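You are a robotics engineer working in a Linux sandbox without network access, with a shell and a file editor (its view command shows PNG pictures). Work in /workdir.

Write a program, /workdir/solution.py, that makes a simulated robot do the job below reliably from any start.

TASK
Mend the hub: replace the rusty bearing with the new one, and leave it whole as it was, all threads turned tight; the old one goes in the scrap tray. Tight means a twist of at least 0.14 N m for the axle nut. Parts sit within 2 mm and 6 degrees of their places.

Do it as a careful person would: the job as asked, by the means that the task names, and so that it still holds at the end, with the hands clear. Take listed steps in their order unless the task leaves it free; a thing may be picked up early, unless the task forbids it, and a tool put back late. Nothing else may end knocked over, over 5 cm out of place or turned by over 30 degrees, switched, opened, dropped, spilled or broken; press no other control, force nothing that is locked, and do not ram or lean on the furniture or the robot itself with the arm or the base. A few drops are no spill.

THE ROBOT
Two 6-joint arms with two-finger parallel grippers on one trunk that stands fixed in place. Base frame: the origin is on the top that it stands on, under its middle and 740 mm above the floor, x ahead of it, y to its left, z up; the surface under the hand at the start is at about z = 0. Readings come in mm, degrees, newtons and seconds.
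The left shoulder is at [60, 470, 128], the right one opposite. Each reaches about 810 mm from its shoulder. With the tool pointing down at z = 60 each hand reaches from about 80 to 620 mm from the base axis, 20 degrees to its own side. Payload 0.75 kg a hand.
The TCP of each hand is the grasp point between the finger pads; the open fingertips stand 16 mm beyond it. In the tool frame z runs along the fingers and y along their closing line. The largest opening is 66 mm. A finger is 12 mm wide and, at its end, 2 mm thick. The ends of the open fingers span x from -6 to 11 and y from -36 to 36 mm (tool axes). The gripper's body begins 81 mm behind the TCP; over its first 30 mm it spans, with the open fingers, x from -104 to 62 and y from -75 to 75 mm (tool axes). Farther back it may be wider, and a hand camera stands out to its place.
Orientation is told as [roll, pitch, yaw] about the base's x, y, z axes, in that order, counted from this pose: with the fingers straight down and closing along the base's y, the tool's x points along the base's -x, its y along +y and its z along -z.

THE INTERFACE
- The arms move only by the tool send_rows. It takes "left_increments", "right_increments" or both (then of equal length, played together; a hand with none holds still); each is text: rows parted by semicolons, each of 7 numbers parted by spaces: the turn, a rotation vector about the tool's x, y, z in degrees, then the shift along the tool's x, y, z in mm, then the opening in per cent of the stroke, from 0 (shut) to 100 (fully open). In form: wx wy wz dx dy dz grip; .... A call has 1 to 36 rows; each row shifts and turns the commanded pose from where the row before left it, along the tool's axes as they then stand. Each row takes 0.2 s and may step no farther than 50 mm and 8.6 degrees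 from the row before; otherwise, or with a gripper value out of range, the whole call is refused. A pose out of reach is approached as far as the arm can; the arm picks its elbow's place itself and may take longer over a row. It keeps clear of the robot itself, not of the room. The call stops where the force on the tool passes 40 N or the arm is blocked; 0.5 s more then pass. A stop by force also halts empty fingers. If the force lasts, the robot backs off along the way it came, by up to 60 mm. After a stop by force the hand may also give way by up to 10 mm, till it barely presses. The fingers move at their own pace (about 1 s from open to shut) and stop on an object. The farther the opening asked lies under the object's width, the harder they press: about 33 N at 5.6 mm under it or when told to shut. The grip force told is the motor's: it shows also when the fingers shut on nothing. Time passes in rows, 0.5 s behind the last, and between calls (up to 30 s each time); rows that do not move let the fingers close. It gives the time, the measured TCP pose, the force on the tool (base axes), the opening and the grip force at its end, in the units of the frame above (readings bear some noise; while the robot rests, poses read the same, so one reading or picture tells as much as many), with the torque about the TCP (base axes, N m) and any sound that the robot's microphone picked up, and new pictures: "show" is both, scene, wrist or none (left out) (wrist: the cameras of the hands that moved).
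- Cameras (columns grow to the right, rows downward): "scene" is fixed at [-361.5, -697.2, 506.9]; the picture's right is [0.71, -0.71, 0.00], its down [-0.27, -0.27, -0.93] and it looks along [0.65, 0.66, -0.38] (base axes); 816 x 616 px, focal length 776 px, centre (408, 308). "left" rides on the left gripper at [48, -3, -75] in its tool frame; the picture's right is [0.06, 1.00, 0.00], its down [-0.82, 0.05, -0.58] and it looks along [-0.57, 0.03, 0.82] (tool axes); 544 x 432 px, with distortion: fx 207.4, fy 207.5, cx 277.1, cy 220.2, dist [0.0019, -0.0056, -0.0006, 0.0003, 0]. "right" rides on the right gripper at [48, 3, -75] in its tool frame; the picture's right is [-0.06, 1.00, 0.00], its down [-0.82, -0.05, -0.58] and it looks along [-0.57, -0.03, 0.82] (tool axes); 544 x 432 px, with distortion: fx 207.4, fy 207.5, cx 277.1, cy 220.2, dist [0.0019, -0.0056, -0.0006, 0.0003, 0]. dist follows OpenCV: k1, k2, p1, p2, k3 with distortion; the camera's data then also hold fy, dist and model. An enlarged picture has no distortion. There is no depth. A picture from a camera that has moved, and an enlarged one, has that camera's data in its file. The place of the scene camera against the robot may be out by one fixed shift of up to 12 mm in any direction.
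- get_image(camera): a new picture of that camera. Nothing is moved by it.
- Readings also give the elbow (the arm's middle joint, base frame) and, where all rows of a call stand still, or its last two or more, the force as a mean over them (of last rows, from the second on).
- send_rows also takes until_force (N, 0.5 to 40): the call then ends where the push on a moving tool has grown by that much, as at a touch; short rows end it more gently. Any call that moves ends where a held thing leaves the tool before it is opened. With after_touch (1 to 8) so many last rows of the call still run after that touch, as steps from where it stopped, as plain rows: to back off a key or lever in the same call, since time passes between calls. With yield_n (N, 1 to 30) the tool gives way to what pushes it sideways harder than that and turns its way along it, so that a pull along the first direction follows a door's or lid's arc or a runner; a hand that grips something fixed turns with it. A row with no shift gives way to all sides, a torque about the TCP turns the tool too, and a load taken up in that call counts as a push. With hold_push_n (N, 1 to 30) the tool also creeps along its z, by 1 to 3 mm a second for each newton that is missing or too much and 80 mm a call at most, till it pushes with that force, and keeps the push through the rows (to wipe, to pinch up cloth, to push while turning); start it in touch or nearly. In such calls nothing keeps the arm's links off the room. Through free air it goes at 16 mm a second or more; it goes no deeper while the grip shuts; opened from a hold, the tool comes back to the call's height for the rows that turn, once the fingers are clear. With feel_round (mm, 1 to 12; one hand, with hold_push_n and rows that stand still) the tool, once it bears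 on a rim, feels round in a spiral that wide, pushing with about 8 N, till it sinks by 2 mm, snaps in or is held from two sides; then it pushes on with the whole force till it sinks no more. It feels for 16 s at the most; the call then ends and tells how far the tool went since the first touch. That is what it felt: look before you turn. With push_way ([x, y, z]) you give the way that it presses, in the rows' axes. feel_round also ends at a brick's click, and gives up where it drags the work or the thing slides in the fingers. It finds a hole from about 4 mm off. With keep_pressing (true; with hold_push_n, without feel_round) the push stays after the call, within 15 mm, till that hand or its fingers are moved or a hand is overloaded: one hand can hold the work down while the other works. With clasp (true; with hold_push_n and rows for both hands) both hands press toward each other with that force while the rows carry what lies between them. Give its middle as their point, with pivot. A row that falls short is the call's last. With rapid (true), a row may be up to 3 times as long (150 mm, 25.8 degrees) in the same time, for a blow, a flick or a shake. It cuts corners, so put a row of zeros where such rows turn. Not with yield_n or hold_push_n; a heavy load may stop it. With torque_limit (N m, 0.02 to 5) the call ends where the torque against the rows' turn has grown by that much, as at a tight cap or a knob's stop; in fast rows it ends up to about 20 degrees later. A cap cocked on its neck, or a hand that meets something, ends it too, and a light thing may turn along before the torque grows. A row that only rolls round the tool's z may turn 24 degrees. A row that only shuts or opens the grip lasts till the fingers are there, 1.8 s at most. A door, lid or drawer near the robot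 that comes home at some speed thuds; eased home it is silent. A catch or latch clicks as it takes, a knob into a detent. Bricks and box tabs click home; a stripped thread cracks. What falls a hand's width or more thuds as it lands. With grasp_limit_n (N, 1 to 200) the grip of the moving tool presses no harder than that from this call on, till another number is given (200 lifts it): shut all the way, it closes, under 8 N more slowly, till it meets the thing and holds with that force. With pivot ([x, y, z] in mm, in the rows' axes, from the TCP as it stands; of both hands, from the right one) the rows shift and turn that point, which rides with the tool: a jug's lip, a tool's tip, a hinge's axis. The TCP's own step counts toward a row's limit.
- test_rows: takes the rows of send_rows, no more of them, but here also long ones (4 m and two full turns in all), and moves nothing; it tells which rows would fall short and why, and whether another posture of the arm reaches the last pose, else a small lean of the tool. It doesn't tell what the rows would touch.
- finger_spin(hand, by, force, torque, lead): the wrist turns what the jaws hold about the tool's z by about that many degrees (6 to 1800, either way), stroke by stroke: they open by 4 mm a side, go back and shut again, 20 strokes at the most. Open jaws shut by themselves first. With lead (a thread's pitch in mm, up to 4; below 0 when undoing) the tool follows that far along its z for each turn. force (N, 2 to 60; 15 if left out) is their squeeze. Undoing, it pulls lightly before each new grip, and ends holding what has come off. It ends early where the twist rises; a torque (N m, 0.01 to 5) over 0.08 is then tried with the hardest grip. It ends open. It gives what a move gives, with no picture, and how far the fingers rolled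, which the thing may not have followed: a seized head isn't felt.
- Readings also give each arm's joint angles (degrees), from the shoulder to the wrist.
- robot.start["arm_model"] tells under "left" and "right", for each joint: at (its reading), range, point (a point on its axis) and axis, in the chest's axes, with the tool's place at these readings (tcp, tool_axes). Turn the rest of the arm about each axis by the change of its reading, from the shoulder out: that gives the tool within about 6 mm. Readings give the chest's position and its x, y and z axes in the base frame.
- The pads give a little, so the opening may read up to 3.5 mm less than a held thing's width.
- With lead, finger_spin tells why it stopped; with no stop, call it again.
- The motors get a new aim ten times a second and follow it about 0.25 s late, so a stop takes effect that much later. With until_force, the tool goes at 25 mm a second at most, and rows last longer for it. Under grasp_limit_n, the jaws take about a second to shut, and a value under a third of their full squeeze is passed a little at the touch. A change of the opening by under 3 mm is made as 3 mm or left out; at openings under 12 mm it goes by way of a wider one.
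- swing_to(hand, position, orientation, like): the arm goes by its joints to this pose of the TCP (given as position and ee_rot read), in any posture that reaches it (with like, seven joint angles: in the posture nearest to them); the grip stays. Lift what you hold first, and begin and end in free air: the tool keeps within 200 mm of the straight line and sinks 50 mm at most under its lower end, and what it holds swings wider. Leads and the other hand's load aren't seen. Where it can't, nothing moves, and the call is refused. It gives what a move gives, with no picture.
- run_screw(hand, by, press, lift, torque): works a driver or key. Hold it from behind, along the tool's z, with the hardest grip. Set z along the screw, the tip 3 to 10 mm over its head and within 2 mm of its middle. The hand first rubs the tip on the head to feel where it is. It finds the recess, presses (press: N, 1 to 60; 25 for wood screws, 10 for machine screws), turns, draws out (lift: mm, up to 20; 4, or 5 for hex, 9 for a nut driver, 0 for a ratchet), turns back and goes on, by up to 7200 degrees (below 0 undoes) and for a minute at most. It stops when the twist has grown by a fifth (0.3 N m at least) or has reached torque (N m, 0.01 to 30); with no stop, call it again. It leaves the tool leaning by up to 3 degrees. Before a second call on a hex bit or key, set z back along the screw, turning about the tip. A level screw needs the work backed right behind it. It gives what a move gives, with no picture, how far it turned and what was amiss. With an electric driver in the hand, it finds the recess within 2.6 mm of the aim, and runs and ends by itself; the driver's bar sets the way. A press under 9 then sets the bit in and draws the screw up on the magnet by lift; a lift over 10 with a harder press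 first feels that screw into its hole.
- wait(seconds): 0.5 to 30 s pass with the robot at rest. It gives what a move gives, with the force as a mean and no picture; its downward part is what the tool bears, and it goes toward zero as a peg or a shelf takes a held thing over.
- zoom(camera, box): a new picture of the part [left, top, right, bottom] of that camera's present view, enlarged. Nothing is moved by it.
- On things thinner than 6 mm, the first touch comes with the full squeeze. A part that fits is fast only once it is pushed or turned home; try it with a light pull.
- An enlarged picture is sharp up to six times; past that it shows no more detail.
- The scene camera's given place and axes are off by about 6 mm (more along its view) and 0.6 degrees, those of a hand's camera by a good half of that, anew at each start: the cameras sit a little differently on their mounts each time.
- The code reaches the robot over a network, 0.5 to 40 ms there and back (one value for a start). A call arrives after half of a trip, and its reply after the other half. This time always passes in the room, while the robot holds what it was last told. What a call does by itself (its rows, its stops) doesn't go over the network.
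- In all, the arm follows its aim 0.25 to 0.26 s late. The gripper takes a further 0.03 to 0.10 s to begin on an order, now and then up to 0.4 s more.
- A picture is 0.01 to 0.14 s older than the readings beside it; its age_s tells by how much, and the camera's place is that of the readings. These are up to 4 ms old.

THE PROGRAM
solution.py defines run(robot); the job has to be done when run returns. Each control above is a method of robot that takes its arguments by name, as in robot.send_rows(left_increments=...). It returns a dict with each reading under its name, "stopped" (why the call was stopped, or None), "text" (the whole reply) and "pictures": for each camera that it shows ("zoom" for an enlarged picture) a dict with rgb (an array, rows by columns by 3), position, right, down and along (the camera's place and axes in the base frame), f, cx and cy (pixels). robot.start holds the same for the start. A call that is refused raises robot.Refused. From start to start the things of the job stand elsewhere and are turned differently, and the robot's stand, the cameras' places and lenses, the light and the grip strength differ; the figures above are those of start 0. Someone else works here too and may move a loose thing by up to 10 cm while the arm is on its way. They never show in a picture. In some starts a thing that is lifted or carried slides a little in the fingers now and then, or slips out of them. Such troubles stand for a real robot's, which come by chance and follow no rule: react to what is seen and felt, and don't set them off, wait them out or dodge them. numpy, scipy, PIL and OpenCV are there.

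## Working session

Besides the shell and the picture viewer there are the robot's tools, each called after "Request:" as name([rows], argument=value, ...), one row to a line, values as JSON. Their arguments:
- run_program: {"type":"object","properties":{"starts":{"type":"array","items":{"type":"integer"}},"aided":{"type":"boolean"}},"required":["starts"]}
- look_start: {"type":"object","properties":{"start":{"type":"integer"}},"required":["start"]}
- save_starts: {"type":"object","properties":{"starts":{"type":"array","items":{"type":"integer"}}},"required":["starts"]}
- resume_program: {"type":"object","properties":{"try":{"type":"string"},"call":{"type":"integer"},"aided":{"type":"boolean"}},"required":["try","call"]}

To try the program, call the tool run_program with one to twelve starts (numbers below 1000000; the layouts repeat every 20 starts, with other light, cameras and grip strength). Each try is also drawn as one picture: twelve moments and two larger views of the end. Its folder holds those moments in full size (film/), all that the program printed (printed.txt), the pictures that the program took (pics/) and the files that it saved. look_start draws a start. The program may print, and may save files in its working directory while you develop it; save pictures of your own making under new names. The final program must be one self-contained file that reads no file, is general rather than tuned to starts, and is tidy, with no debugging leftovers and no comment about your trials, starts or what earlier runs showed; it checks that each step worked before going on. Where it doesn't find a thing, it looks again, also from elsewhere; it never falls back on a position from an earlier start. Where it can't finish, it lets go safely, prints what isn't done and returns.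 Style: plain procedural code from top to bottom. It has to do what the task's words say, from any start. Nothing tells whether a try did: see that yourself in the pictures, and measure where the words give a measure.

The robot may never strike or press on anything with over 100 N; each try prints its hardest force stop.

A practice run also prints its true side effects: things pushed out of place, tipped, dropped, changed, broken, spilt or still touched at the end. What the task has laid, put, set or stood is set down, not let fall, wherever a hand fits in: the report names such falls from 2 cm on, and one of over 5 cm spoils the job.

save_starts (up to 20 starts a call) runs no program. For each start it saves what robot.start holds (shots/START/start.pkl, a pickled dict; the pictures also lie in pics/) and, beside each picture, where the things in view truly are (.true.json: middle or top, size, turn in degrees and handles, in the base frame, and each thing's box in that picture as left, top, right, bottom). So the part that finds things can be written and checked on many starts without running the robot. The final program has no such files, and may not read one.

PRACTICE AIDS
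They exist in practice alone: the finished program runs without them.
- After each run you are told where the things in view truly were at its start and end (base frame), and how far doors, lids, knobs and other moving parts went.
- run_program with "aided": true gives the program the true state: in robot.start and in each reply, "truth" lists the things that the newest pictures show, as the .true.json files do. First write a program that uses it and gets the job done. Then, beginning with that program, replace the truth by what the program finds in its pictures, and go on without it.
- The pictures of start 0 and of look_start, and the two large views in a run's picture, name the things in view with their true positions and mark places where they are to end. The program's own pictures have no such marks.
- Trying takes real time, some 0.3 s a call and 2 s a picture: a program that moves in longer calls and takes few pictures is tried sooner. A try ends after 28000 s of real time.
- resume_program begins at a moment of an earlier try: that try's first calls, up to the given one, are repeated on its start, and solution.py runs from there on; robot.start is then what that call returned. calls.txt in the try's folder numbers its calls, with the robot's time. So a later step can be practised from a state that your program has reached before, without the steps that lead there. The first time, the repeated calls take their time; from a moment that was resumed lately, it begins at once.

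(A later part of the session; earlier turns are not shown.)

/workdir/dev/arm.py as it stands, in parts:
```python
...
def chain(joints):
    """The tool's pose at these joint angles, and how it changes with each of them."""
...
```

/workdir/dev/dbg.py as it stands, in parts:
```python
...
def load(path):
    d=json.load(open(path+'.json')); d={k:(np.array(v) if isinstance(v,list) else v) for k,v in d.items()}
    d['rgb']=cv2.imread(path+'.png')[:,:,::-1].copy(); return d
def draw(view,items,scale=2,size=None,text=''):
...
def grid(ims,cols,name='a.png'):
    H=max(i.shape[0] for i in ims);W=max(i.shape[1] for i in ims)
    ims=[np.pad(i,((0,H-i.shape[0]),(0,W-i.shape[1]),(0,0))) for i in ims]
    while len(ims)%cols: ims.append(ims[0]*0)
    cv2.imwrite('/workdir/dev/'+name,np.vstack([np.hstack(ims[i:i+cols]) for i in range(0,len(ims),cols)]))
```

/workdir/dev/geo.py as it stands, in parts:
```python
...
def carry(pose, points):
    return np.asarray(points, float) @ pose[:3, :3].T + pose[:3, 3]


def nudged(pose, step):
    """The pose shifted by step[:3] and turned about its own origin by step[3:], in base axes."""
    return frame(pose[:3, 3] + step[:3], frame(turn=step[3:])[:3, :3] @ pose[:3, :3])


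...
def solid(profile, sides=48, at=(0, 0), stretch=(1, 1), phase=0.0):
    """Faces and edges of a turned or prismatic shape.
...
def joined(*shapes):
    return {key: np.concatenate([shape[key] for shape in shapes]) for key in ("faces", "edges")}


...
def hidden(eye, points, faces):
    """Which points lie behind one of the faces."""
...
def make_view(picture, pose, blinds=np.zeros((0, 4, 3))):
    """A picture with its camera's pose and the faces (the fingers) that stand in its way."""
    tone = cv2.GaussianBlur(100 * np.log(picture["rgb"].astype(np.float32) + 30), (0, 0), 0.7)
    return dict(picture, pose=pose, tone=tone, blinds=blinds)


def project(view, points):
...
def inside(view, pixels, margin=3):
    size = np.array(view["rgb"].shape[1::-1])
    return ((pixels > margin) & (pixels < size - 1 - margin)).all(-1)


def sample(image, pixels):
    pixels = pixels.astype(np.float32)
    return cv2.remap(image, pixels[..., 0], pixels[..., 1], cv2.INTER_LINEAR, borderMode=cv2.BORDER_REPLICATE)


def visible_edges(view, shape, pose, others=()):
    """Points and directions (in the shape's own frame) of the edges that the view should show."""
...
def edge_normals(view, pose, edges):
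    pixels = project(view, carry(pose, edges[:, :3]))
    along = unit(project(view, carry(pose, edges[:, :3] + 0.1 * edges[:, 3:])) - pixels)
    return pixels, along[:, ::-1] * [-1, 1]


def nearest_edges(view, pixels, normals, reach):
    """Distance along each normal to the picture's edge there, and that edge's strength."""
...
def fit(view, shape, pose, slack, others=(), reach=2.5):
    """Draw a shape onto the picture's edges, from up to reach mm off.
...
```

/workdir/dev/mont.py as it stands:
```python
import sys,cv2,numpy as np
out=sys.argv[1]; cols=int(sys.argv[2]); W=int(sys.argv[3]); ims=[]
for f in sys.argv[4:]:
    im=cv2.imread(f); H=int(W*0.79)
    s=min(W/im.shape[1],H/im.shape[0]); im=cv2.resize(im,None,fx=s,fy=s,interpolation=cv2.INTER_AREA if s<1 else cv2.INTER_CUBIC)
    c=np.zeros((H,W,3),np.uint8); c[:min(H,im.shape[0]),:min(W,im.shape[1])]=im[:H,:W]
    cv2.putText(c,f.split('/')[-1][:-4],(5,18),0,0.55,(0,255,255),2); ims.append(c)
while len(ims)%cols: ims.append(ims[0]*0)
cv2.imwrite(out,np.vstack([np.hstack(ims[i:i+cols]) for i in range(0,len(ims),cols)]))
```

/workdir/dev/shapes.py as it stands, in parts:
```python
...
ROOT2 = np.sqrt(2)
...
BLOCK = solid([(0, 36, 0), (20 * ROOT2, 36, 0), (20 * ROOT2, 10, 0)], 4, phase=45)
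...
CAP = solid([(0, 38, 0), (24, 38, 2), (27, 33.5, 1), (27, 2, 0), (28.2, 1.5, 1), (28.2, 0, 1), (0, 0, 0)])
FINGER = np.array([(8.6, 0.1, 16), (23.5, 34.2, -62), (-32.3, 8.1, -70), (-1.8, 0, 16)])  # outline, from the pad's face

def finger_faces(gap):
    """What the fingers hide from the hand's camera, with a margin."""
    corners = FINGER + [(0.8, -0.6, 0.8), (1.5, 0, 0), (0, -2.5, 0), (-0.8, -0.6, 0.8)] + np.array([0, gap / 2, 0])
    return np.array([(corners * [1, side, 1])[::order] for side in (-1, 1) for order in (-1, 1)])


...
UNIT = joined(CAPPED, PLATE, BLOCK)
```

Request:
run_program(starts=[15,20,23,26,29,32], aided=true)

```text
start 15: the program ran to its end; ended at 60 s after 82 calls; force stops 0; side effects: none; picture: runs/013_start15/film.png
truly, at the start (base frame, mm): new bearing middle [225.0, -296.0, 8.0], turned -104.0 degrees; trailer hub middle [175.0, -150.0, 67.0], turned -90.0 degrees; dust cap middle [175.0, -150.0, 100.0], turned -90.0 degrees; scrap tray top [205.0, 80.0, 4.0], turned -90.0 degrees; fuse holder middle [270.0, 595.0, 10.0], turned -90.0 degrees; pushrod middle [280.0, -690.0, 42.0], turned -90.0 degrees; leaflet middle [543.0, -41.0, 133.0], turned -99.0 degrees
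truly, at the end (base frame, mm): new bearing middle [225.0, -296.0, 8.0], turned -104.0 degrees; trailer hub middle [175.0, -150.0, 67.0], turned -90.0 degrees; dust cap middle [175.0, -150.0, 100.0], turned -90.0 degrees; scrap tray top [205.0, 80.0, 4.0], turned -90.0 degrees; scrap tray middle [205.0, 80.0, 14.0], turned -90.0 degrees; fuse holder middle [270.0, 595.0, 10.0], turned -90.0 degrees; leaflet middle [543.0, -41.0, 133.0], turned -99.0 degrees

start 20: the program ran to its end; ended at 60 s after 84 calls; force stops 0; side effects: none; picture: runs/013_start20/film.png
truly, at the start (base frame, mm): new bearing middle [134.0, -224.0, 8.0], turned 44.0 degrees; trailer hub middle [175.0, -100.0, 67.0], turned -90.0 degrees; dust cap middle [175.0, -100.0, 100.0], turned -90.0 degrees; scrap tray top [205.0, 130.0, 4.0], turned -90.0 degrees; leaflet middle [533.0, -214.0, 133.0], turned -90.0 degrees; fuse holder middle [270.0, 645.0, 10.0], turned -90.0 degrees; pushrod middle [280.0, -640.0, 42.0], turned -90.0 degrees; pushrod middle [280.0, -680.0, 42.0], turned -90.0 degrees; pushrod middle [280.0, -720.0, 42.0], turned -90.0 degrees
truly, at the end (base frame, mm): new bearing middle [134.0, -224.0, 8.0], turned 44.0 degrees; trailer hub middle [175.0, -100.0, 67.0], turned -90.0 degrees; dust cap middle [175.0, -100.0, 100.0], turned -90.0 degrees; scrap tray top [205.0, 130.0, 4.0], turned -90.0 degrees; scrap tray middle [205.0, 130.0, 14.0], turned -90.0 degrees; fuse holder middle [270.0, 645.0, 10.0], turned -90.0 degrees; leaflet middle [533.0, -214.0, 133.0], turned -90.0 degrees

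start 23: the program ran to its end; ended at 60 s after 81 calls; force stops 0; side effects: none; picture: runs/013_start23/film.png
truly, at the start (base frame, mm): new bearing middle [62.0, -310.0, 8.0], turned 178.0 degrees; trailer hub middle [175.0, -200.0, 67.0], turned -90.0 degrees; dust cap middle [175.0, -200.0, 100.0], turned -90.0 degrees; scrap tray top [205.0, 30.0, 4.0], turned -90.0 degrees; fuse holder middle [270.0, 545.0, 10.0], turned -90.0 degrees; leaflet middle [510.0, -119.0, 133.0], turned -89.0 degrees; pushrod middle [280.0, -740.0, 42.0], turned -90.0 degrees; leaflet middle [624.0, 780.0, 133.0], turned -90.0 degrees
truly, at the end (base frame, mm): new bearing middle [62.0, -310.0, 8.0], turned 178.0 degrees; trailer hub middle [175.0, -200.0, 67.0], turned -90.0 degrees; dust cap middle [175.0, -200.0, 100.0], turned -90.0 degrees; scrap tray top [205.0, 30.0, 4.0], turned -90.0 degrees; scrap tray middle [205.0, 30.0, 14.0], turned -90.0 degrees; fuse holder middle [270.0, 545.0, 10.0], turned -90.0 degrees; leaflet middle [510.0, -119.0, 133.0], turned -89.0 degrees; leaflet middle [624.0, 780.0, 133.0], turned -90.0 degrees

start 26: the program ran to its end; ended at 62 s after 87 calls; force stops 0; side effects: none; picture: runs/013_start26/film.png
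truly, at the start (base frame, mm): new bearing middle [69.0, -329.0, 8.0], turned 136.0 degrees; trailer hub middle [175.0, -100.0, 67.0], turned -90.0 degrees; dust cap middle [175.0, -100.0, 100.0], turned -90.0 degrees; scrap tray top [205.0, 130.0, 4.0], turned -90.0 degrees; leaflet middle [540.0, -258.0, 133.0], turned -69.0 degrees; fuse holder middle [270.0, 645.0, 10.0], turned -90.0 degrees; pushrod middle [280.0, -640.0, 42.0], turned -90.0 degrees; pushrod middle [280.0, -680.0, 42.0], turned -90.0 degrees; pushrod middle [280.0, -720.0, 42.0], turned -90.0 degrees; pushrod holder middle [280.0, -740.0, 16.0], turned -90.0 degrees; pushrod middle [280.0, -760.0, 42.0], turned -90.0 degrees
truly, at the end (base frame, mm): new bearing middle [69.0, -329.0, 8.0], turned 136.0 degrees; trailer hub middle [175.0, -100.0, 67.0], turned -90.0 degrees; dust cap middle [175.0, -100.0, 100.0], turned -90.0 degrees; scrap tray top [205.0, 130.0, 4.0], turned -90.0 degrees; scrap tray middle [205.0, 130.0, 14.0], turned -90.0 degrees; fuse holder middle [270.0, 645.0, 10.0], turned -90.0 degrees; leaflet middle [540.0, -258.0, 133.0], turned -69.0 degrees

start 29: the program ran to its end; ended at 65 s after 84 calls; force stops 0; side effects: none; picture: runs/013_start29/film.png
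truly, at the start (base frame, mm): new bearing middle [287.0, -80.0, 8.0], turned -169.0 degrees; trailer hub middle [175.0, -100.0, 67.0], turned -90.0 degrees; dust cap middle [175.0, -100.0, 100.0], turned -90.0 degrees; scrap tray top [205.0, 130.0, 4.0], turned -90.0 degrees; scrap tray middle [205.0, 130.0, 14.0], turned -90.0 degrees; leaflet middle [483.0, -208.0, 133.0], turned -106.0 degrees
truly, at the end (base frame, mm): new bearing middle [287.0, -80.0, 8.0], turned -169.0 degrees; trailer hub middle [175.0, -100.0, 67.0], turned -90.0 degrees; dust cap middle [175.0, -100.0, 100.0], turned -90.0 degrees; scrap tray top [205.0, 130.0, 4.0], turned -90.0 degrees; scrap tray middle [205.0, 130.0, 14.0], turned -90.0 degrees; leaflet middle [483.0, -208.0, 133.0], turned -106.0 degrees; fuse holder middle [270.0, 645.0, 10.0], turned -90.0 degrees

start 32: the program ran to its end; ended at 53 s after 76 calls; force stops 0; side effects: none; picture: runs/013_start32/film.png
truly, at the start (base frame, mm): new bearing middle [-8.0, -349.0, 8.0], turned -22.0 degrees; trailer hub middle [175.0, -200.0, 67.0], turned -90.0 degrees; dust cap middle [175.0, -200.0, 100.0], turned -90.0 degrees; scrap tray top [205.0, 30.0, 4.0], turned -90.0 degrees; leaflet middle [517.0, -338.0, 133.0], turned -78.0 degrees; fuse holder middle [270.0, 545.0, 10.0], turned -90.0 degrees; pushrod middle [280.0, -740.0, 42.0], turned -90.0 degrees; pushrod middle [280.0, -780.0, 42.0], turned -90.0 degrees
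truly, at the end (base frame, mm): new bearing middle [-8.0, -349.0, 8.0], turned -22.0 degrees; trailer hub middle [175.0, -200.0, 67.0], turned -90.0 degrees; dust cap middle [175.0, -200.0, 100.0], turned -90.0 degrees; scrap tray top [205.0, 30.0, 4.0], turned -90.0 degrees; scrap tray middle [205.0, 30.0, 14.0], turned -90.0 degrees; fuse holder middle [270.0, 545.0, 10.0], turned -90.0 degrees; leaflet middle [517.0, -338.0, 133.0], turned -78.0 degrees
```

```bash
cd /workdir/runs; cut -c1-230 013_start15/log.txt | grep -v view | sed 's/ -> / -> /' | awk '{print}' | sed -n '1,200p' | grep -v "^\[.*move.*within': 6" | head -70; for s in 20 23 26 29 32; do grep -E "measure_mount" 013_start$s/log.txt; grep sight_unit 013_start$s/log.txt | sed 's/.*-> //' | tr '\n' ' '; grep "within': 0.4" 013_start$s/log.txt | sed 's/.*-> //; s/ |.*//' | tr '\n' ' '; echo; done
```

```text
[2 t=2.8] measure_mount ()  -> 1.00
[6 t=4.5] sight_unit ([ 166.31 -155.15    0.      0.      0.      0.  ], 20)  -> 0.62
[8 t=6.0] sight_unit ([ 180.85 -158.5     0.      0.     -0.     -5.39], 6)  -> 0.58
[9 t=6.0] [ 0.   -0.16 -0.07 -2.64  0.71 -2.64] [ 179.53 -158.12    0.      0.     -0.     -3.66] [[-0.62 -0.73 -0.93  0.62  0.01 -0.6 ]
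 [-0.02  0.27  0.07  0.96  0.33 -0.2 ]]
[11 t=8.3] sight_unit ([ 179.53 -158.12    0.      0.     -0.     -3.66], 6)  -> 0.72
[12 t=8.3] [ 0.    0.5  -0.79 -2.66  0.52 -4.37] [ 181.1  -153.68    0.      0.     -0.     -1.73] [[-0.76 -0.75 -0.86  0.62 -0.24 -0.7 ]
 [-0.16  0.25  0.14  0.96  0.08 -0.3 ]]
[14 t=10.4] sight_unit ([ 181.1  -153.68    0.      0.     -0.     -1.73], 6)  -> 0.50
[15 t=10.4] [ 0.    0.5  -0.78 -2.7   0.54 -4.41] [ 181.28 -153.72    0.      0.     -0.     -1.59] [[-0.85 -0.4  -0.89  0.62 -0.02 -0.72]
 [-0.25  0.6   0.11  0.96  0.3  -0.32]]
[17 t=12.5] sight_unit ([ 181.28 -153.72    0.      0.     -0.     -1.59], 6)  -> 0.45
[18 t=12.5] [ 0.    0.5  -0.78 -2.7   0.54 -4.41] [ 181.28 -153.72    0.      0.     -0.     -1.59] [[-0.35 -0.5  -0.86  0.62 -0.14 -0.31]
 [ 0.25  0.5   0.14  0.96  0.18  0.09]]
[20 t=14.5] sight_unit ([ 181.28 -153.72    0.      0.     -0.     -1.59], 6)  -> 0.56
[21 t=14.5] [ 0.    0.51 -0.8  -2.74  0.54 -4.42] [ 181.45 -153.65    0.      0.     -0.     -1.47] [[-0.57 -0.71 -0.79  0.52 -0.27 -0.43]
 [ 0.03  0.29  0.21  0.86  0.05 -0.03]]
[23 t=16.6] sight_unit ([ 181.45 -153.65    0.      0.     -0.     -1.47], 6)  -> 0.66
[24 t=16.6] [ 0.    0.51 -0.76 -2.73  0.42 -4.43] [ 181.49 -153.26    0.      0.     -0.     -1.35] [[-0.72 -0.96 -0.68  0.52 -0.32 -0.64]
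 [-0.12  0.04  0.32  0.86  0.   -0.24]]
[26 t=18.5] sight_unit ([ 181.49 -153.26    0.      0.     -0.     -1.35], 6)  -> 0.57
[27 t=18.5] [ 0.    0.53 -0.77 -2.71  0.42 -4.44] [ 181.43 -153.26    0.      0.     -0.     -1.24] [[-0.72 -0.98 -0.67  0.52 -0.11 -0.64]
 [-0.12  0.02  0.33  0.86  0.21 -0.24]]
[27 t=18.5] [[-0.31 -0.21  0.17  0.12 -0.09  0.18]
 [ 0.04 -0.05 -0.47  0.66 -0.17 -0.96]
 [ 0.21  0.17  0.06 -0.32 -0.24  0.14]
 [ 0.18  0.44  0.15  0.21  0.1   0.02]
 [ 0.03  0.09 -0.26  0.29  0.31  0.08]
 [-0.1  -0.01  0.39 -0.44  0.06  0.24]
 [-0.02 -0.25  0.03 -0.02 -0.1   0.33]]
[27 t=18.5] KEPT s0
[30 t=21.3] move ([ 181.56 -153.4   170.64   -0.     -0.   -111.  ]) {'within': 0.4} -> 2 | tool [ 181.2  -153.26  170.46   -0.03    0.06 -111.1 ] gap 65.9 F [1.8, 3.7, -0.9]
[31 t=22.1] move ([ 182.48 -158.62  173.62   -0.     -0.   -111.47]) {'within': 0.4} -> 0 | tool [ 182.21 -158.94  173.82   -0.08    0.2  -111.53] gap 65.9 F [2.5, 8.4, 1.2]
[37 t=26.5] move ([ 182.73 -152.32  169.3    -0.     -0.   -111.12]) {'within': 0.4} -> 5 | tool [ 183.38 -152.1   169.13   -0.02   -0.15 -111.18] gap 65.9 F [1.5, 0.5, -0.2]
[41 t=29.5] move ([ 168.78 -159.5   170.41   -0.     -0.   -109.31]) {'within': 0.4} -> 3 | tool [ 168.52 -159.98  169.93    0.1     0.12 -109.39] gap 65.9 F [2.0, 3.3, 1.6]
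[49 t=35.6] move ([ 179.11 -153.48  168.75   -0.     -0.   -110.62]) {'within': 0.4} -> 7 | tool [ 179.69 -153.81  168.56   -0.02    0.07 -110.68] gap 65.9 F [1.2, 2.4, 1.5]
[53 t=38.6] move ([ 174.11 -158.71  166.84   -0.     -0.   -110.13]) {'within': 0.4} -> 3 | tool [ 173.69 -158.17  166.92   -0.06   -0.03 -110.06] gap 65.9 F [1.3, 5.5, 2.3]
[55 t=40.1] move ([ 181.84 -152.22  169.87   -0.     -0.   -110.98]) {'within': 0.4} -> 1 | tool [ 181.9  -152.39  169.92    0.2     0.31 -110.81] gap 65.9 F [-1.5, -7.8, -2.8]
[62 t=45.3] move ([ 195.1  -159.91  173.52   -0.     -0.   -113.54]) {'within': 0.4} -> 6 | tool [ 195.74 -159.61  173.58   -0.12   -0.1  -113.62] gap 65.9 F [1.1, 2.0, 0.4]
[63 t=46.1] step [-0.16  0.51  0.92  0.02  0.15 -0.07]
[64 t=46.8] step [ 0.44 -1.06  0.48 -0.25 -0.15 -0.04]
[65 t=47.5] step [ 0.51 -0.34 -0.15 -0.03 -0.15 -0.  ]
[66 t=48.3] step [ 0.29 -1.02 -0.45 -0.02 -0.14 -0.07]
[67 t=49.0] step [ 0.48  0.29  0.22  0.03 -0.05 -0.05]
[68 t=49.8] step [-0.24  0.21 -1.52 -0.18  0.19 -0.03]
[69 t=50.5] step [-0.47 -0.49 -0.13  0.04  0.19 -0.1 ]
[70 t=51.3] step [ 0.31  0.25  0.49  0.22 -0.13 -0.07]
[71 t=52.0] step [ 0.7   0.55  1.18  0.13 -0.07 -0.05]
[72 t=52.8] step [ 0.17 -0.72 -0.23  0.04 -0.02 -0.02]
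[73 t=53.5] step [-0.2   0.16 -0.04  0.    0.11 -0.05]
[74 t=54.2] step [ 0.02  0.34 -0.84 -0.09  0.15 -0.07]
[75 t=55.1] step [-0.17 -0.17 -0.62 -0.    0.1  -0.1 ]
[76 t=55.8] step [ 0.16  0.4   0.49  0.08  0.04 -0.03]
[77 t=56.6] step [ 0.17  0.19 -0.7   0.08  0.04 -0.04]
[78 t=57.3] step [-0.2  -0.53  0.42 -0.02  0.08 -0.08]
[79 t=58.0] step [ 0.   -0.15 -0.78 -0.02  0.07 -0.1 ]
[80 t=58.8] step [ 0.23 -0.08  0.83 -0.02  0.07 -0.04]
[81 t=59.5] step [ 0.24 -0.38  0.06  0.02 -0.07 -0.06]
[82 t=60.3] step [ 0.55  0.11 -1.35 -0.08 -0.03  0.02]
[2 t=2.8] measure_mount ()  -> 0.99
0.67 0.60 0.73 0.53 0.59 0.55 0.72 0.60 8 3 3 4 3 6 1 1 
[2 t=2.9] measure_mount ()  -> 1.00
0.63 0.59 0.44 0.50 0.43 0.50 0.64 0.53 2 5 3 3 2 5 3 3 
[2 t=2.8] measure_mount ()  -> 1.00
0.61 0.60 0.70 0.52 0.70 0.56 0.69 0.61 4 2 4 8 4 3 5 2 
[3 t=6.5] measure_mount ()  -> 1.00
0.65 0.58 0.71 0.51 0.68 0.57 0.71 0.61 2 1 4 4 3 5 5 4 
[2 t=2.8] measure_mount ()  -> 1.00
0.66 0.64 0.50 0.49 0.52 0.59 0.76 0.63 2 5 4 3 2 2 2 1 
```

```bash
cd /workdir/dev; cat >> dbg.py <<'EOF'
def views(run):
    out=[]
    for v in pickle.load(open(f'/workdir/runs/{run}/views.pkl','rb')):
        out.append(make_view(v,v['pose'],v['blinds']))
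    return out
def state(run,name):
    import arm,survey
    a,b,n=pickle.load(open(f'/workdir/runs/{run}/{name}.pkl','rb')); vars(arm.rig).update(a); vars(survey.work).update(b); return arm.rig,survey.work
def repose(v):
    import arm
    v['pose']=arm.chain(v['joints']+arm.rig.zero)[0]@arm.rig.mount; v['blinds']=carry(arm.chain(v['joints']+arm.rig.zero)[0],arm.finger_faces(v['gap'])); return v
EOF
cat > v1.py <<'EOF'
from dbg import *
from shapes import *
ims=[]
for run,ks in(('013_start15',(4,6,10)),('013_start23',(4,6,10))):
    rig,work=state(run,'s0'); V=views(run)
    for k in ks:
        v=repose(V[k]); p,q,_=fit(v,UNIT,work.stand,[3,3,3,1,1,1]); ims.append(draw(v,[(UNIT,p)],scale=1,text=f'{q:.2f} f{v["f"]:.0f}'))
grid(ims,3)
EOF
python3 v1.py
```

```text
(no output)
```

View /workdir/dev/a.png

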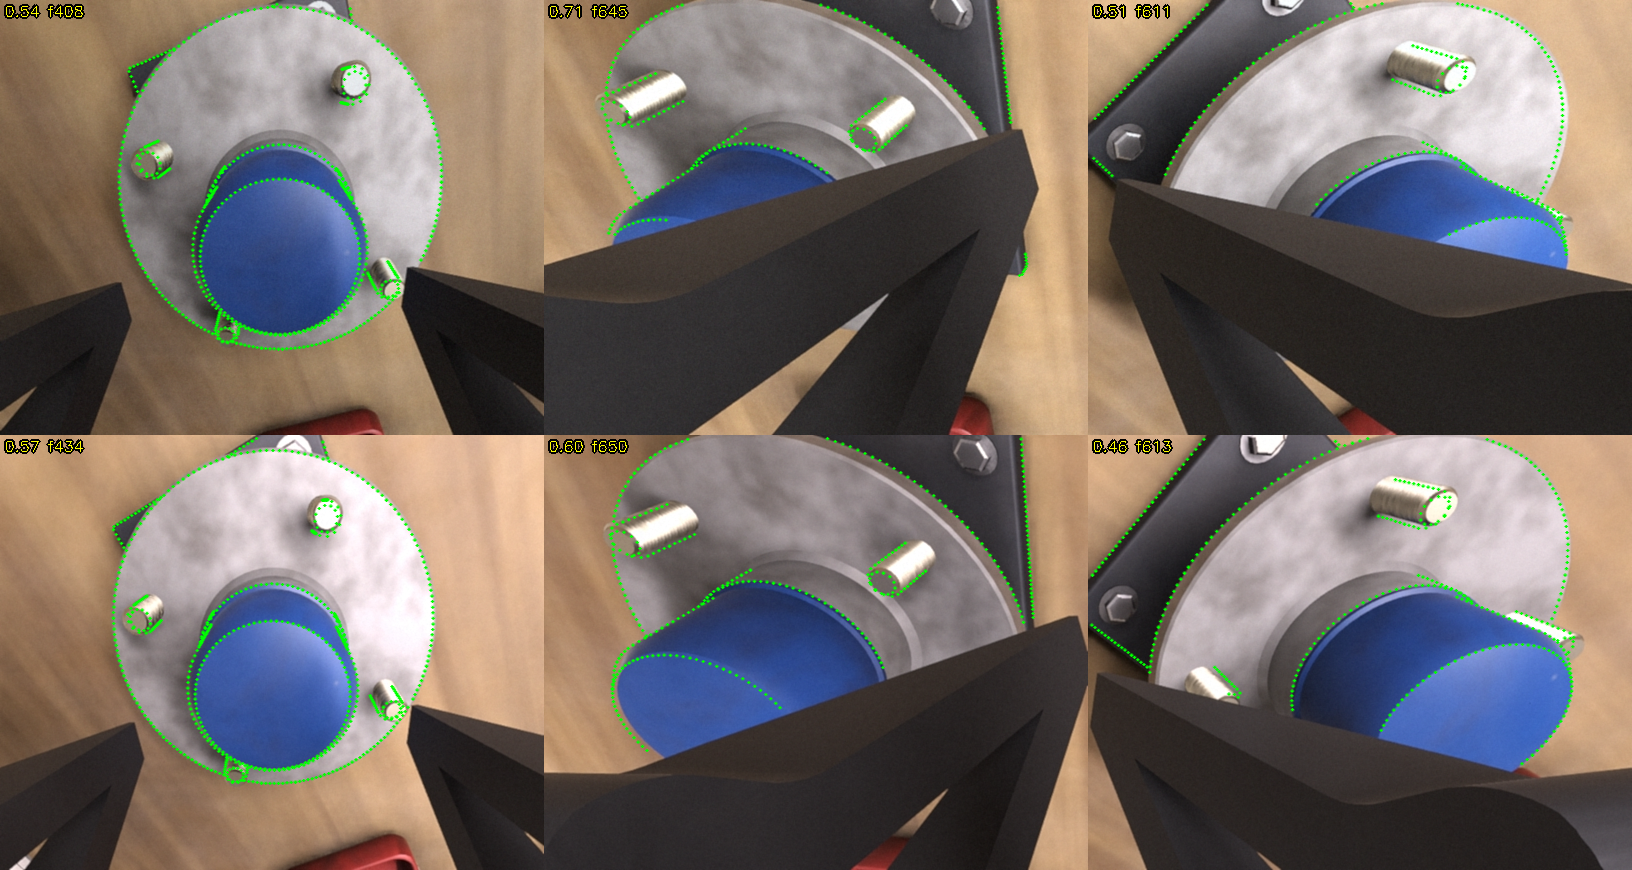

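```bash
cd /workdir/dev; cat >> dbg.py <<'EOF'
def refine(build,P,cases,rounds=(1.5,1,.7,.5),prior=1.0,slack=[3,3,3,2,2,2]):
    """cases: [view,pose,others]; P: dict of free dims"""
    keys=list(P); x=np.array([P[k] for k in keys],float); x0=x.copy()
    for reach in rounds:
        S0=build(dict(zip(keys,x))); E0=S0['edges']; dE=[]
        for d in np.eye(len(x))*1e-4:
            dE.append((build(dict(zip(keys,x+d)))['edges'][:,:3]-E0[:,:3])/1e-4)
        dE=np.array(dE); idx={tuple(e[:3]):i for i,e in enumerate(E0)}
        A=np.eye(len(x))/prior**2; b=(x0-x)/prior**2; qs=[]
        for c in cases:
            v=c[0]; c[1],q,_=fit(v,S0,c[1],slack,c[2],reach=reach); qs.append(q); p=c[1]
            e=visible_edges(v,S0,p,c[2])
            if len(e)<20: continue
            ii=[idx[tuple(a[:3])] for a in e]; px,n=edge_normals(v,p,e)
            sc=v['f']/np.linalg.norm(p[:3,3]-v['pose'][:3,3]); w=max(1.5,reach*sc)
            off,st=nearest_edges(v,px,n,w); wt=np.clip((st-2)/10,0,1)/(1+(2*off/w)**2)/4
            Jp=np.array([((project(v,carry(nudged(p,d),e[:,:3]))-px)*n).sum(1)/.01 for d in np.eye(6)*.01]).T
            Jx=np.array([((project(v,carry(p,e[:,:3]+.01*d[ii]))-px)*n).sum(1)/.01 for d in dE]).T
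            H=np.linalg.inv(Jp.T*wt@Jp+np.diag(1/np.square(slack))); B=Jx.T*wt@Jp
            A+=Jx.T*wt@Jx-B@H@B.T; b+=Jx.T@(wt*off)-B@H@(Jp.T@(wt*off))
        x=x+np.linalg.solve(A,b); sd=np.sqrt(np.diag(np.linalg.inv(A)))
        print(f'q={np.mean(qs):.2f}',' '.join(f'{k}={a:.2f}' for k,a in zip(keys,x)))
    print('   sd',' '.join(f'{k}={a:.2f}' for k,a in zip(keys,sd)))
    return dict(zip(keys,x))
EOF
cat > v2.py <<'EOF'
from dbg import *
from shapes import *
import arm
def build(P):
    g=P.get
    studs=[solid([(0,g('sz'),0),(g('st'),g('sz'),2),(g('sr'),g('sc'),1),(g('sr'),62,0)],12,at=(x*g('sp'),y*g('sp'))) for x in(-1,1) for y in(-1,1)]
    hub=solid([(25.2,81,0),(g('br'),81,1),(g('br'),64,0),(31,62,0),(65,g('ft')+1,1),(66,g('ft'),1),(66,g('fb'),1),(65,g('fb')-1,1),(28,g('fb')-1,0),(28,47,0),(0,47,0)])
    cap=solid([(0,119,0),(g('ct'),119,2),(g('cr'),g('cz'),1),(g('cr'),g('lz')+.5,0),(g('lr'),g('lz'),1),(g('lr'),81,1),(0,81,0)])
    plate=solid([(0,10,0),(.99*ROOT2,10,0),(ROOT2,g('pz'),1),(ROOT2,g('pb'),1),(0,0.5,0)],4,stretch=(g('px'),g('py')),phase=45)
    return joined(hub,cap,plate,BLOCK,*studs)
P=dict(sz=86.3,st=3.7,sr=5,sc=84.7,sp=35.4,br=28.5,ft=61,fb=54.1,ct=24,cr=27,cz=114.4,lr=28.2,lz=82.5,pz=9.3,pb=.5,px=50.1,py=70.1)
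cases=[]
for s in (15,20,23,26,29,32):
    rig,work=state(f'013_start{s}','s0'); V=views(f'013_start{s}')
    for k in (3,4,6,8,10,12,14,16):
        if k<len(V) and 'dist' not in V[k]: cases.append([repose(V[k]),work.stand,()])
D=pickle.load(open('cal.pkl','rb'))
for s,(hub,m,res) in D.items():
    for i in (11,10,3):
        r,v,p,q,mt=res[i]
        if q>.5: cases.append([make_view(v,v['pose']),p,()])
print(len(cases))
refine(build,P,cases,rounds=(2,1.5,1,1,.7,.5))
EOF
time python3 v2.py
```

```text
66
q=0.61 sz=86.26 st=3.91 sr=4.80 sc=85.01 sp=35.84 br=28.52 ft=61.86 fb=54.00 ct=24.11 cr=27.06 cz=113.70 lr=28.17 lz=84.36 pz=9.61 pb=0.99 px=50.07 py=70.05
q=0.67 sz=86.25 st=3.99 sr=4.83 sc=84.88 sp=36.00 br=28.51 ft=62.16 fb=54.06 ct=24.12 cr=27.06 cz=113.64 lr=28.17 lz=85.08 pz=9.54 pb=1.18 px=50.04 py=69.99
q=0.69 sz=86.32 st=4.00 sr=4.88 sc=84.80 sp=36.06 br=28.50 ft=62.29 fb=54.17 ct=24.12 cr=27.04 cz=113.70 lr=28.17 lz=85.21 pz=9.55 pb=1.27 px=50.02 py=69.94
q=0.71 sz=86.40 st=4.00 sr=4.91 sc=84.81 sp=36.09 br=28.51 ft=62.38 fb=54.28 ct=24.12 cr=27.04 cz=113.74 lr=28.18 lz=85.28 pz=9.56 pb=1.35 px=50.02 py=69.90
q=0.72 sz=86.49 st=3.99 sr=4.93 sc=84.84 sp=36.11 br=28.51 ft=62.41 fb=54.41 ct=24.12 cr=27.03 cz=113.77 lr=28.19 lz=85.26 pz=9.54 pb=1.44 px=50.02 py=69.88
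q=0.72 sz=86.57 st=3.98 sr=4.94 sc=84.92 sp=36.11 br=28.50 ft=62.43 fb=54.55 ct=24.11 cr=27.03 cz=113.79 lr=28.19 lz=85.27 pz=9.53 pb=1.54 px=50.03 py=69.86
   sd sz=0.06 st=0.02 sr=0.01 sc=0.15 sp=0.02 br=0.03 ft=0.09 fb=0.11 ct=0.02 cr=0.02 cz=0.08 lr=0.02 lz=0.29 pz=0.20 pb=0.16 px=0.05 py=0.05
real	0m18.578s
user	0m32.274s
sys	0m0.463s
```

```bash
cd /workdir/dev; python3 - <<'EOF'
s=open('shapes.py').read()
a=s.index('PLATE ='); b=s.index('FINGER =')
s=s[:a]+'''PLATE = solid([(0, 10, 0), (0.99 * ROOT2, 10, 0), (ROOT2, 9.5, 1), (ROOT2, 1.3, 1), (0, 1.3, 0)], 4, stretch=(50, 70), phase=45)
BLOCK = solid([(0, 36, 0), (20 * ROOT2, 36, 0), (20 * ROOT2, 10, 0)], 4, phase=45)
SPINDLE = solid([(0, 109, 0), (6.9, 109, 2), (8, 107.5, 1), (8, 95, 0), (9.5, 93.5, 1), (9.5, 73, 1), (12.5, 60, 0), (12.5, 42, 0), (18, 42, 1), (18, 36, 0)], 32)
STUDS = [solid([(0, 39.8, 0), (4, 39.8, 2), (5, 38.1, 1), (5, 16.7, 0)], 12, at=(x, y)) for x in (-36.1, 36.1) for y in (-36.1, 36.1)]
HUB = joined(solid([(14.5, 32, 0), (17.5, 32, 0), (22.3, 40, 2), (24.5, 40, 1), (25.2, 39, 1), (25.2, 34, 0), (28.5, 34, 1), (28.5, 18.7, 0), (31, 16.7, 0), (65, 16.7, 1), (66, 15.7, 1), (66, 7.8, 1), (65, 6.8, 1), (28, 6.8, 0), (28, 0, 0), (14.5, 0, 0), (14.5, 32, 0)]), *STUDS)
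CAP = solid([(0, 38, 0), (24.1, 38, 2), (27, 32.8, 1), (27, 4.7, 0), (28.2, 4.2, 1), (28.2, 0, 1), (0, 0, 0)])
'''+s[b:]
open('shapes.py','w').write(s)
EOF
cd ../runs; for r in 004 009 010; do ls ${r}_start15/pics | grep png | tr '\n' ' '; echo; done
```

```text
000_left.png 000_right.png 000_scene.png 002_right.png 005_zoom.png 006_zoom.png 011_right.png 012_zoom.png 014_right.png 015_zoom.png 047_scene.png 048_zoom.png 069_right.png 070_right.png 071_zoom.png 072_zoom.png 
152_zoom.png 154_right.png 155_zoom.png 166_right.png 182_right.png 183_zoom.png 187_right.png 188_zoom.png 190_right.png 191_right.png 192_zoom.png 201_right.png 217_right.png 218_zoom.png 230_right.png 231_zoom.png 234_right.png 235_zoom.png 245_right.png 260_right.png 261_zoom.png 
262_zoom.png 277_right.png 279_right.png 280_zoom.png 282_right.png 284_right.png 286_right.png 288_right.png 291_right.png 292_zoom.png 299_right.png 302_right.png 307_right.png 308_zoom.png 322_right.png 323_zoom.png 324_right.png 339_right.png 341_right.png 342_zoom.png 344_right.png 347_right.png 349_right.png 351_right.png 353_right.png 354_zoom.png 
```

```bash
cd /workdir/runs; python3 ../dev/mont.py /workdir/dev/a.png 4 400 004_start15/pics/071_zoom.png 009_start15/pics/183_zoom.png 009_start15/pics/192_zoom.png 009_start15/pics/235_zoom.png 010_start15/pics/280_zoom.png 010_start15/pics/292_zoom.png 010_start15/pics/323_zoom.png 010_start15/pics/342_zoom.png
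```

```text
(no output)
```

View /workdir/dev/a.png

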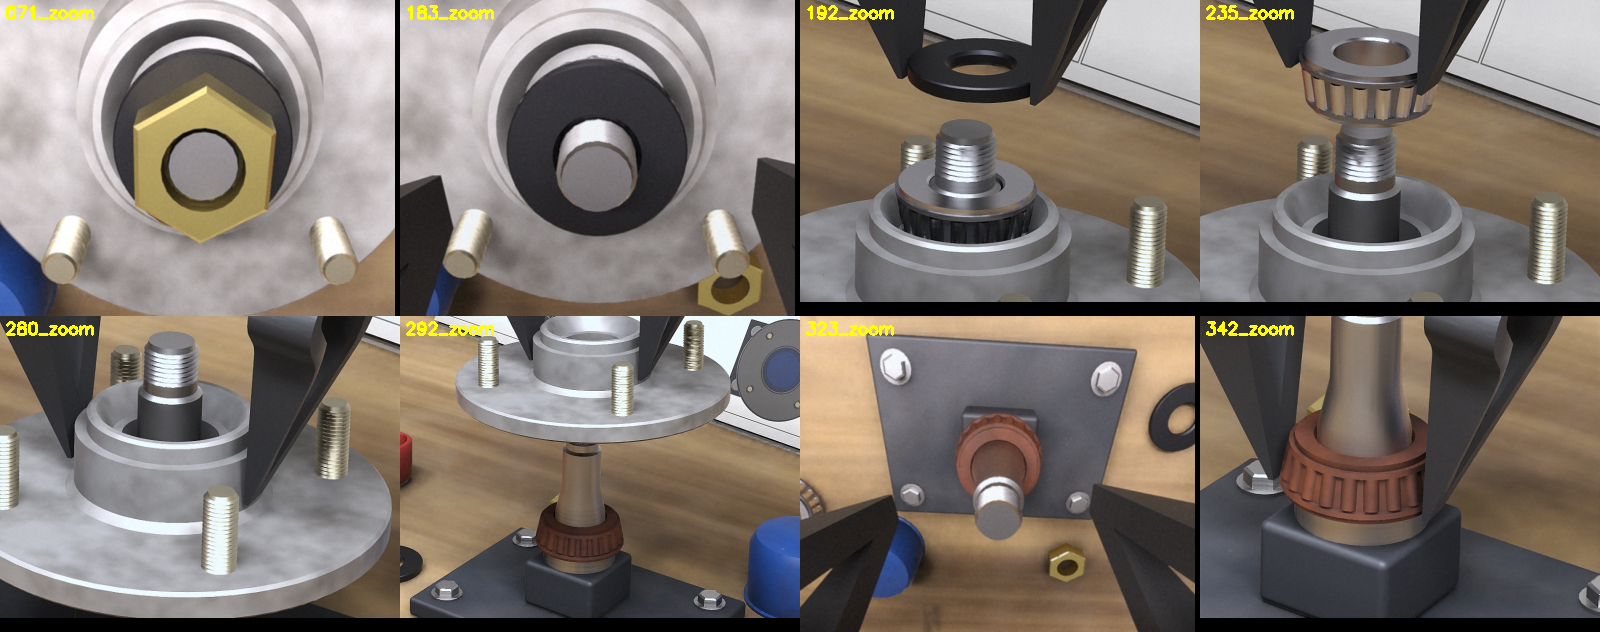

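```bash
cd /workdir/dev; cat >> shapes.py <<'EOF'
NUT = joined(solid([(0, 13, 0), (14.9, 13, 1), (15.6, 12.4, 1), (15.6, 0.6, 1), (14.9, 0, 1), (0, 0, 0)], 6),
             solid([(8.0, 12.2, 0), (8.5, 13, 2), (9, 13, 0)], 24))
WASHER = solid([(8.6, 0.7, 0), (8.6, 3.3, 1), (9.3, 4, 1), (18.3, 4, 1), (19, 3.3, 1), (19, 0.7, 1), (18.3, 0, 1), (9.3, 0, 1), (8.6, 0.7, 1), (8.6, 3.3, 0)])
SMALL = solid([(9.9, 0, 0), (9.9, 15, 2), (18.2, 15, 1), (19, 14.2, 1), (19, 12.5, 1), (16, 2, 0), (14.5, 0, 0), (9.9, 0, 1), (9.9, 15, 0)])
BEARING = solid([(13, 0, 0), (13, 15, 2), (18.7, 15, 2), (20, 12.5, 1), (22.5, 2.5, 1), (22.5, 0.8, 1), (21.7, 0, 1), (13, 0, 1), (13, 15, 0)])
EOF
cat > v3.py <<'EOF'
from dbg import *
from shapes import *
CELL=3.0
XS,YS=np.arange(-90,400,CELL),np.arange(-470,230,CELL)
CELLS=np.dstack([*np.meshgrid(XS,YS,indexing='ij'),np.zeros((len(XS),len(YS)))])
def wood(view):
    px=project(view,CELLS); seen=inside(view,px)&~hidden(view['pose'][:3,3],CELLS.reshape(-1,3),view['blinds']).reshape(CELLS.shape[:2])
    eye=view['pose'][:3,3]; seen&=np.linalg.norm((CELLS-eye)[...,:2],axis=2)<1.3*eye[2]
    rgb=sample(cv2.blur(view['rgb'],(2,2)),px).astype(float)+4
    a,b=np.log(rgb[...,0]/rgb[...,1]),np.log(rgb[...,1]/rgb[...,2])
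    return seen,a,b,rgb
ims=[]
for s in (15,20,23,26,29,32):
    rig,work=state(f'013_start{s}','s0'); V=[repose(v) for v in views(f'013_start{s}') if 'dist' in v]
    free=np.zeros(CELLS.shape[:2]); n=free.copy(); mos=np.zeros(CELLS.shape)
    for v in V:
        seen,a,b,rgb=wood(v); ma,mb=np.median(a[seen]),np.median(b[seen])
        w=seen&(a>.45*ma)&(a<ma+.22)&(b>.45*mb)&(b<mb+.25)&(rgb[...,0]>50)
        free+=w; n+=seen; mos+=rgb*seen[...,None]
    print(s,ma,mb,np.percentile(a[seen],[5,25,75,95]),np.percentile(b[seen],[5,25,75,95]))
    mos/=np.maximum(n,1)[...,None]
    im=np.vstack([mos[::-1,::-1,::-1],np.dstack([(free>0)*255,free/np.maximum(n,1)*255,(n>0)*120])[::-1,::-1]]).clip(0,255).astype(np.uint8)
    ims.append(cv2.resize(im,None,fx=1.6,fy=1.6))
grid(ims,3)
EOF
python3 v3.py
```

```text
15 0.1882562923137691 0.22060869571102168 [-0.03  0.15  0.22  0.91] [-0.19  0.04  0.27  0.32]
20 0.1843037179979458 0.22024079165624832 [-0.03  0.09  0.22  0.91] [-0.19  0.03  0.27  0.32]
23 0.22560964380940327 0.21256144198367288 [0.04 0.2  0.26 0.95] [-0.1   0.06  0.26  0.3 ]
26 0.15043320342712593 0.17034536574723894 [-0.07  0.07  0.18  0.88] [-0.25 -0.02  0.22  0.27]
29 0.10625843595246531 0.1424203400417687 [-0.13  0.    0.14  0.82] [-0.28 -0.04  0.19  0.23]
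32 0.2545298651348804 0.2772107725844855 [0.   0.19 0.29 0.98] [-0.06  0.13  0.33  0.38]
```

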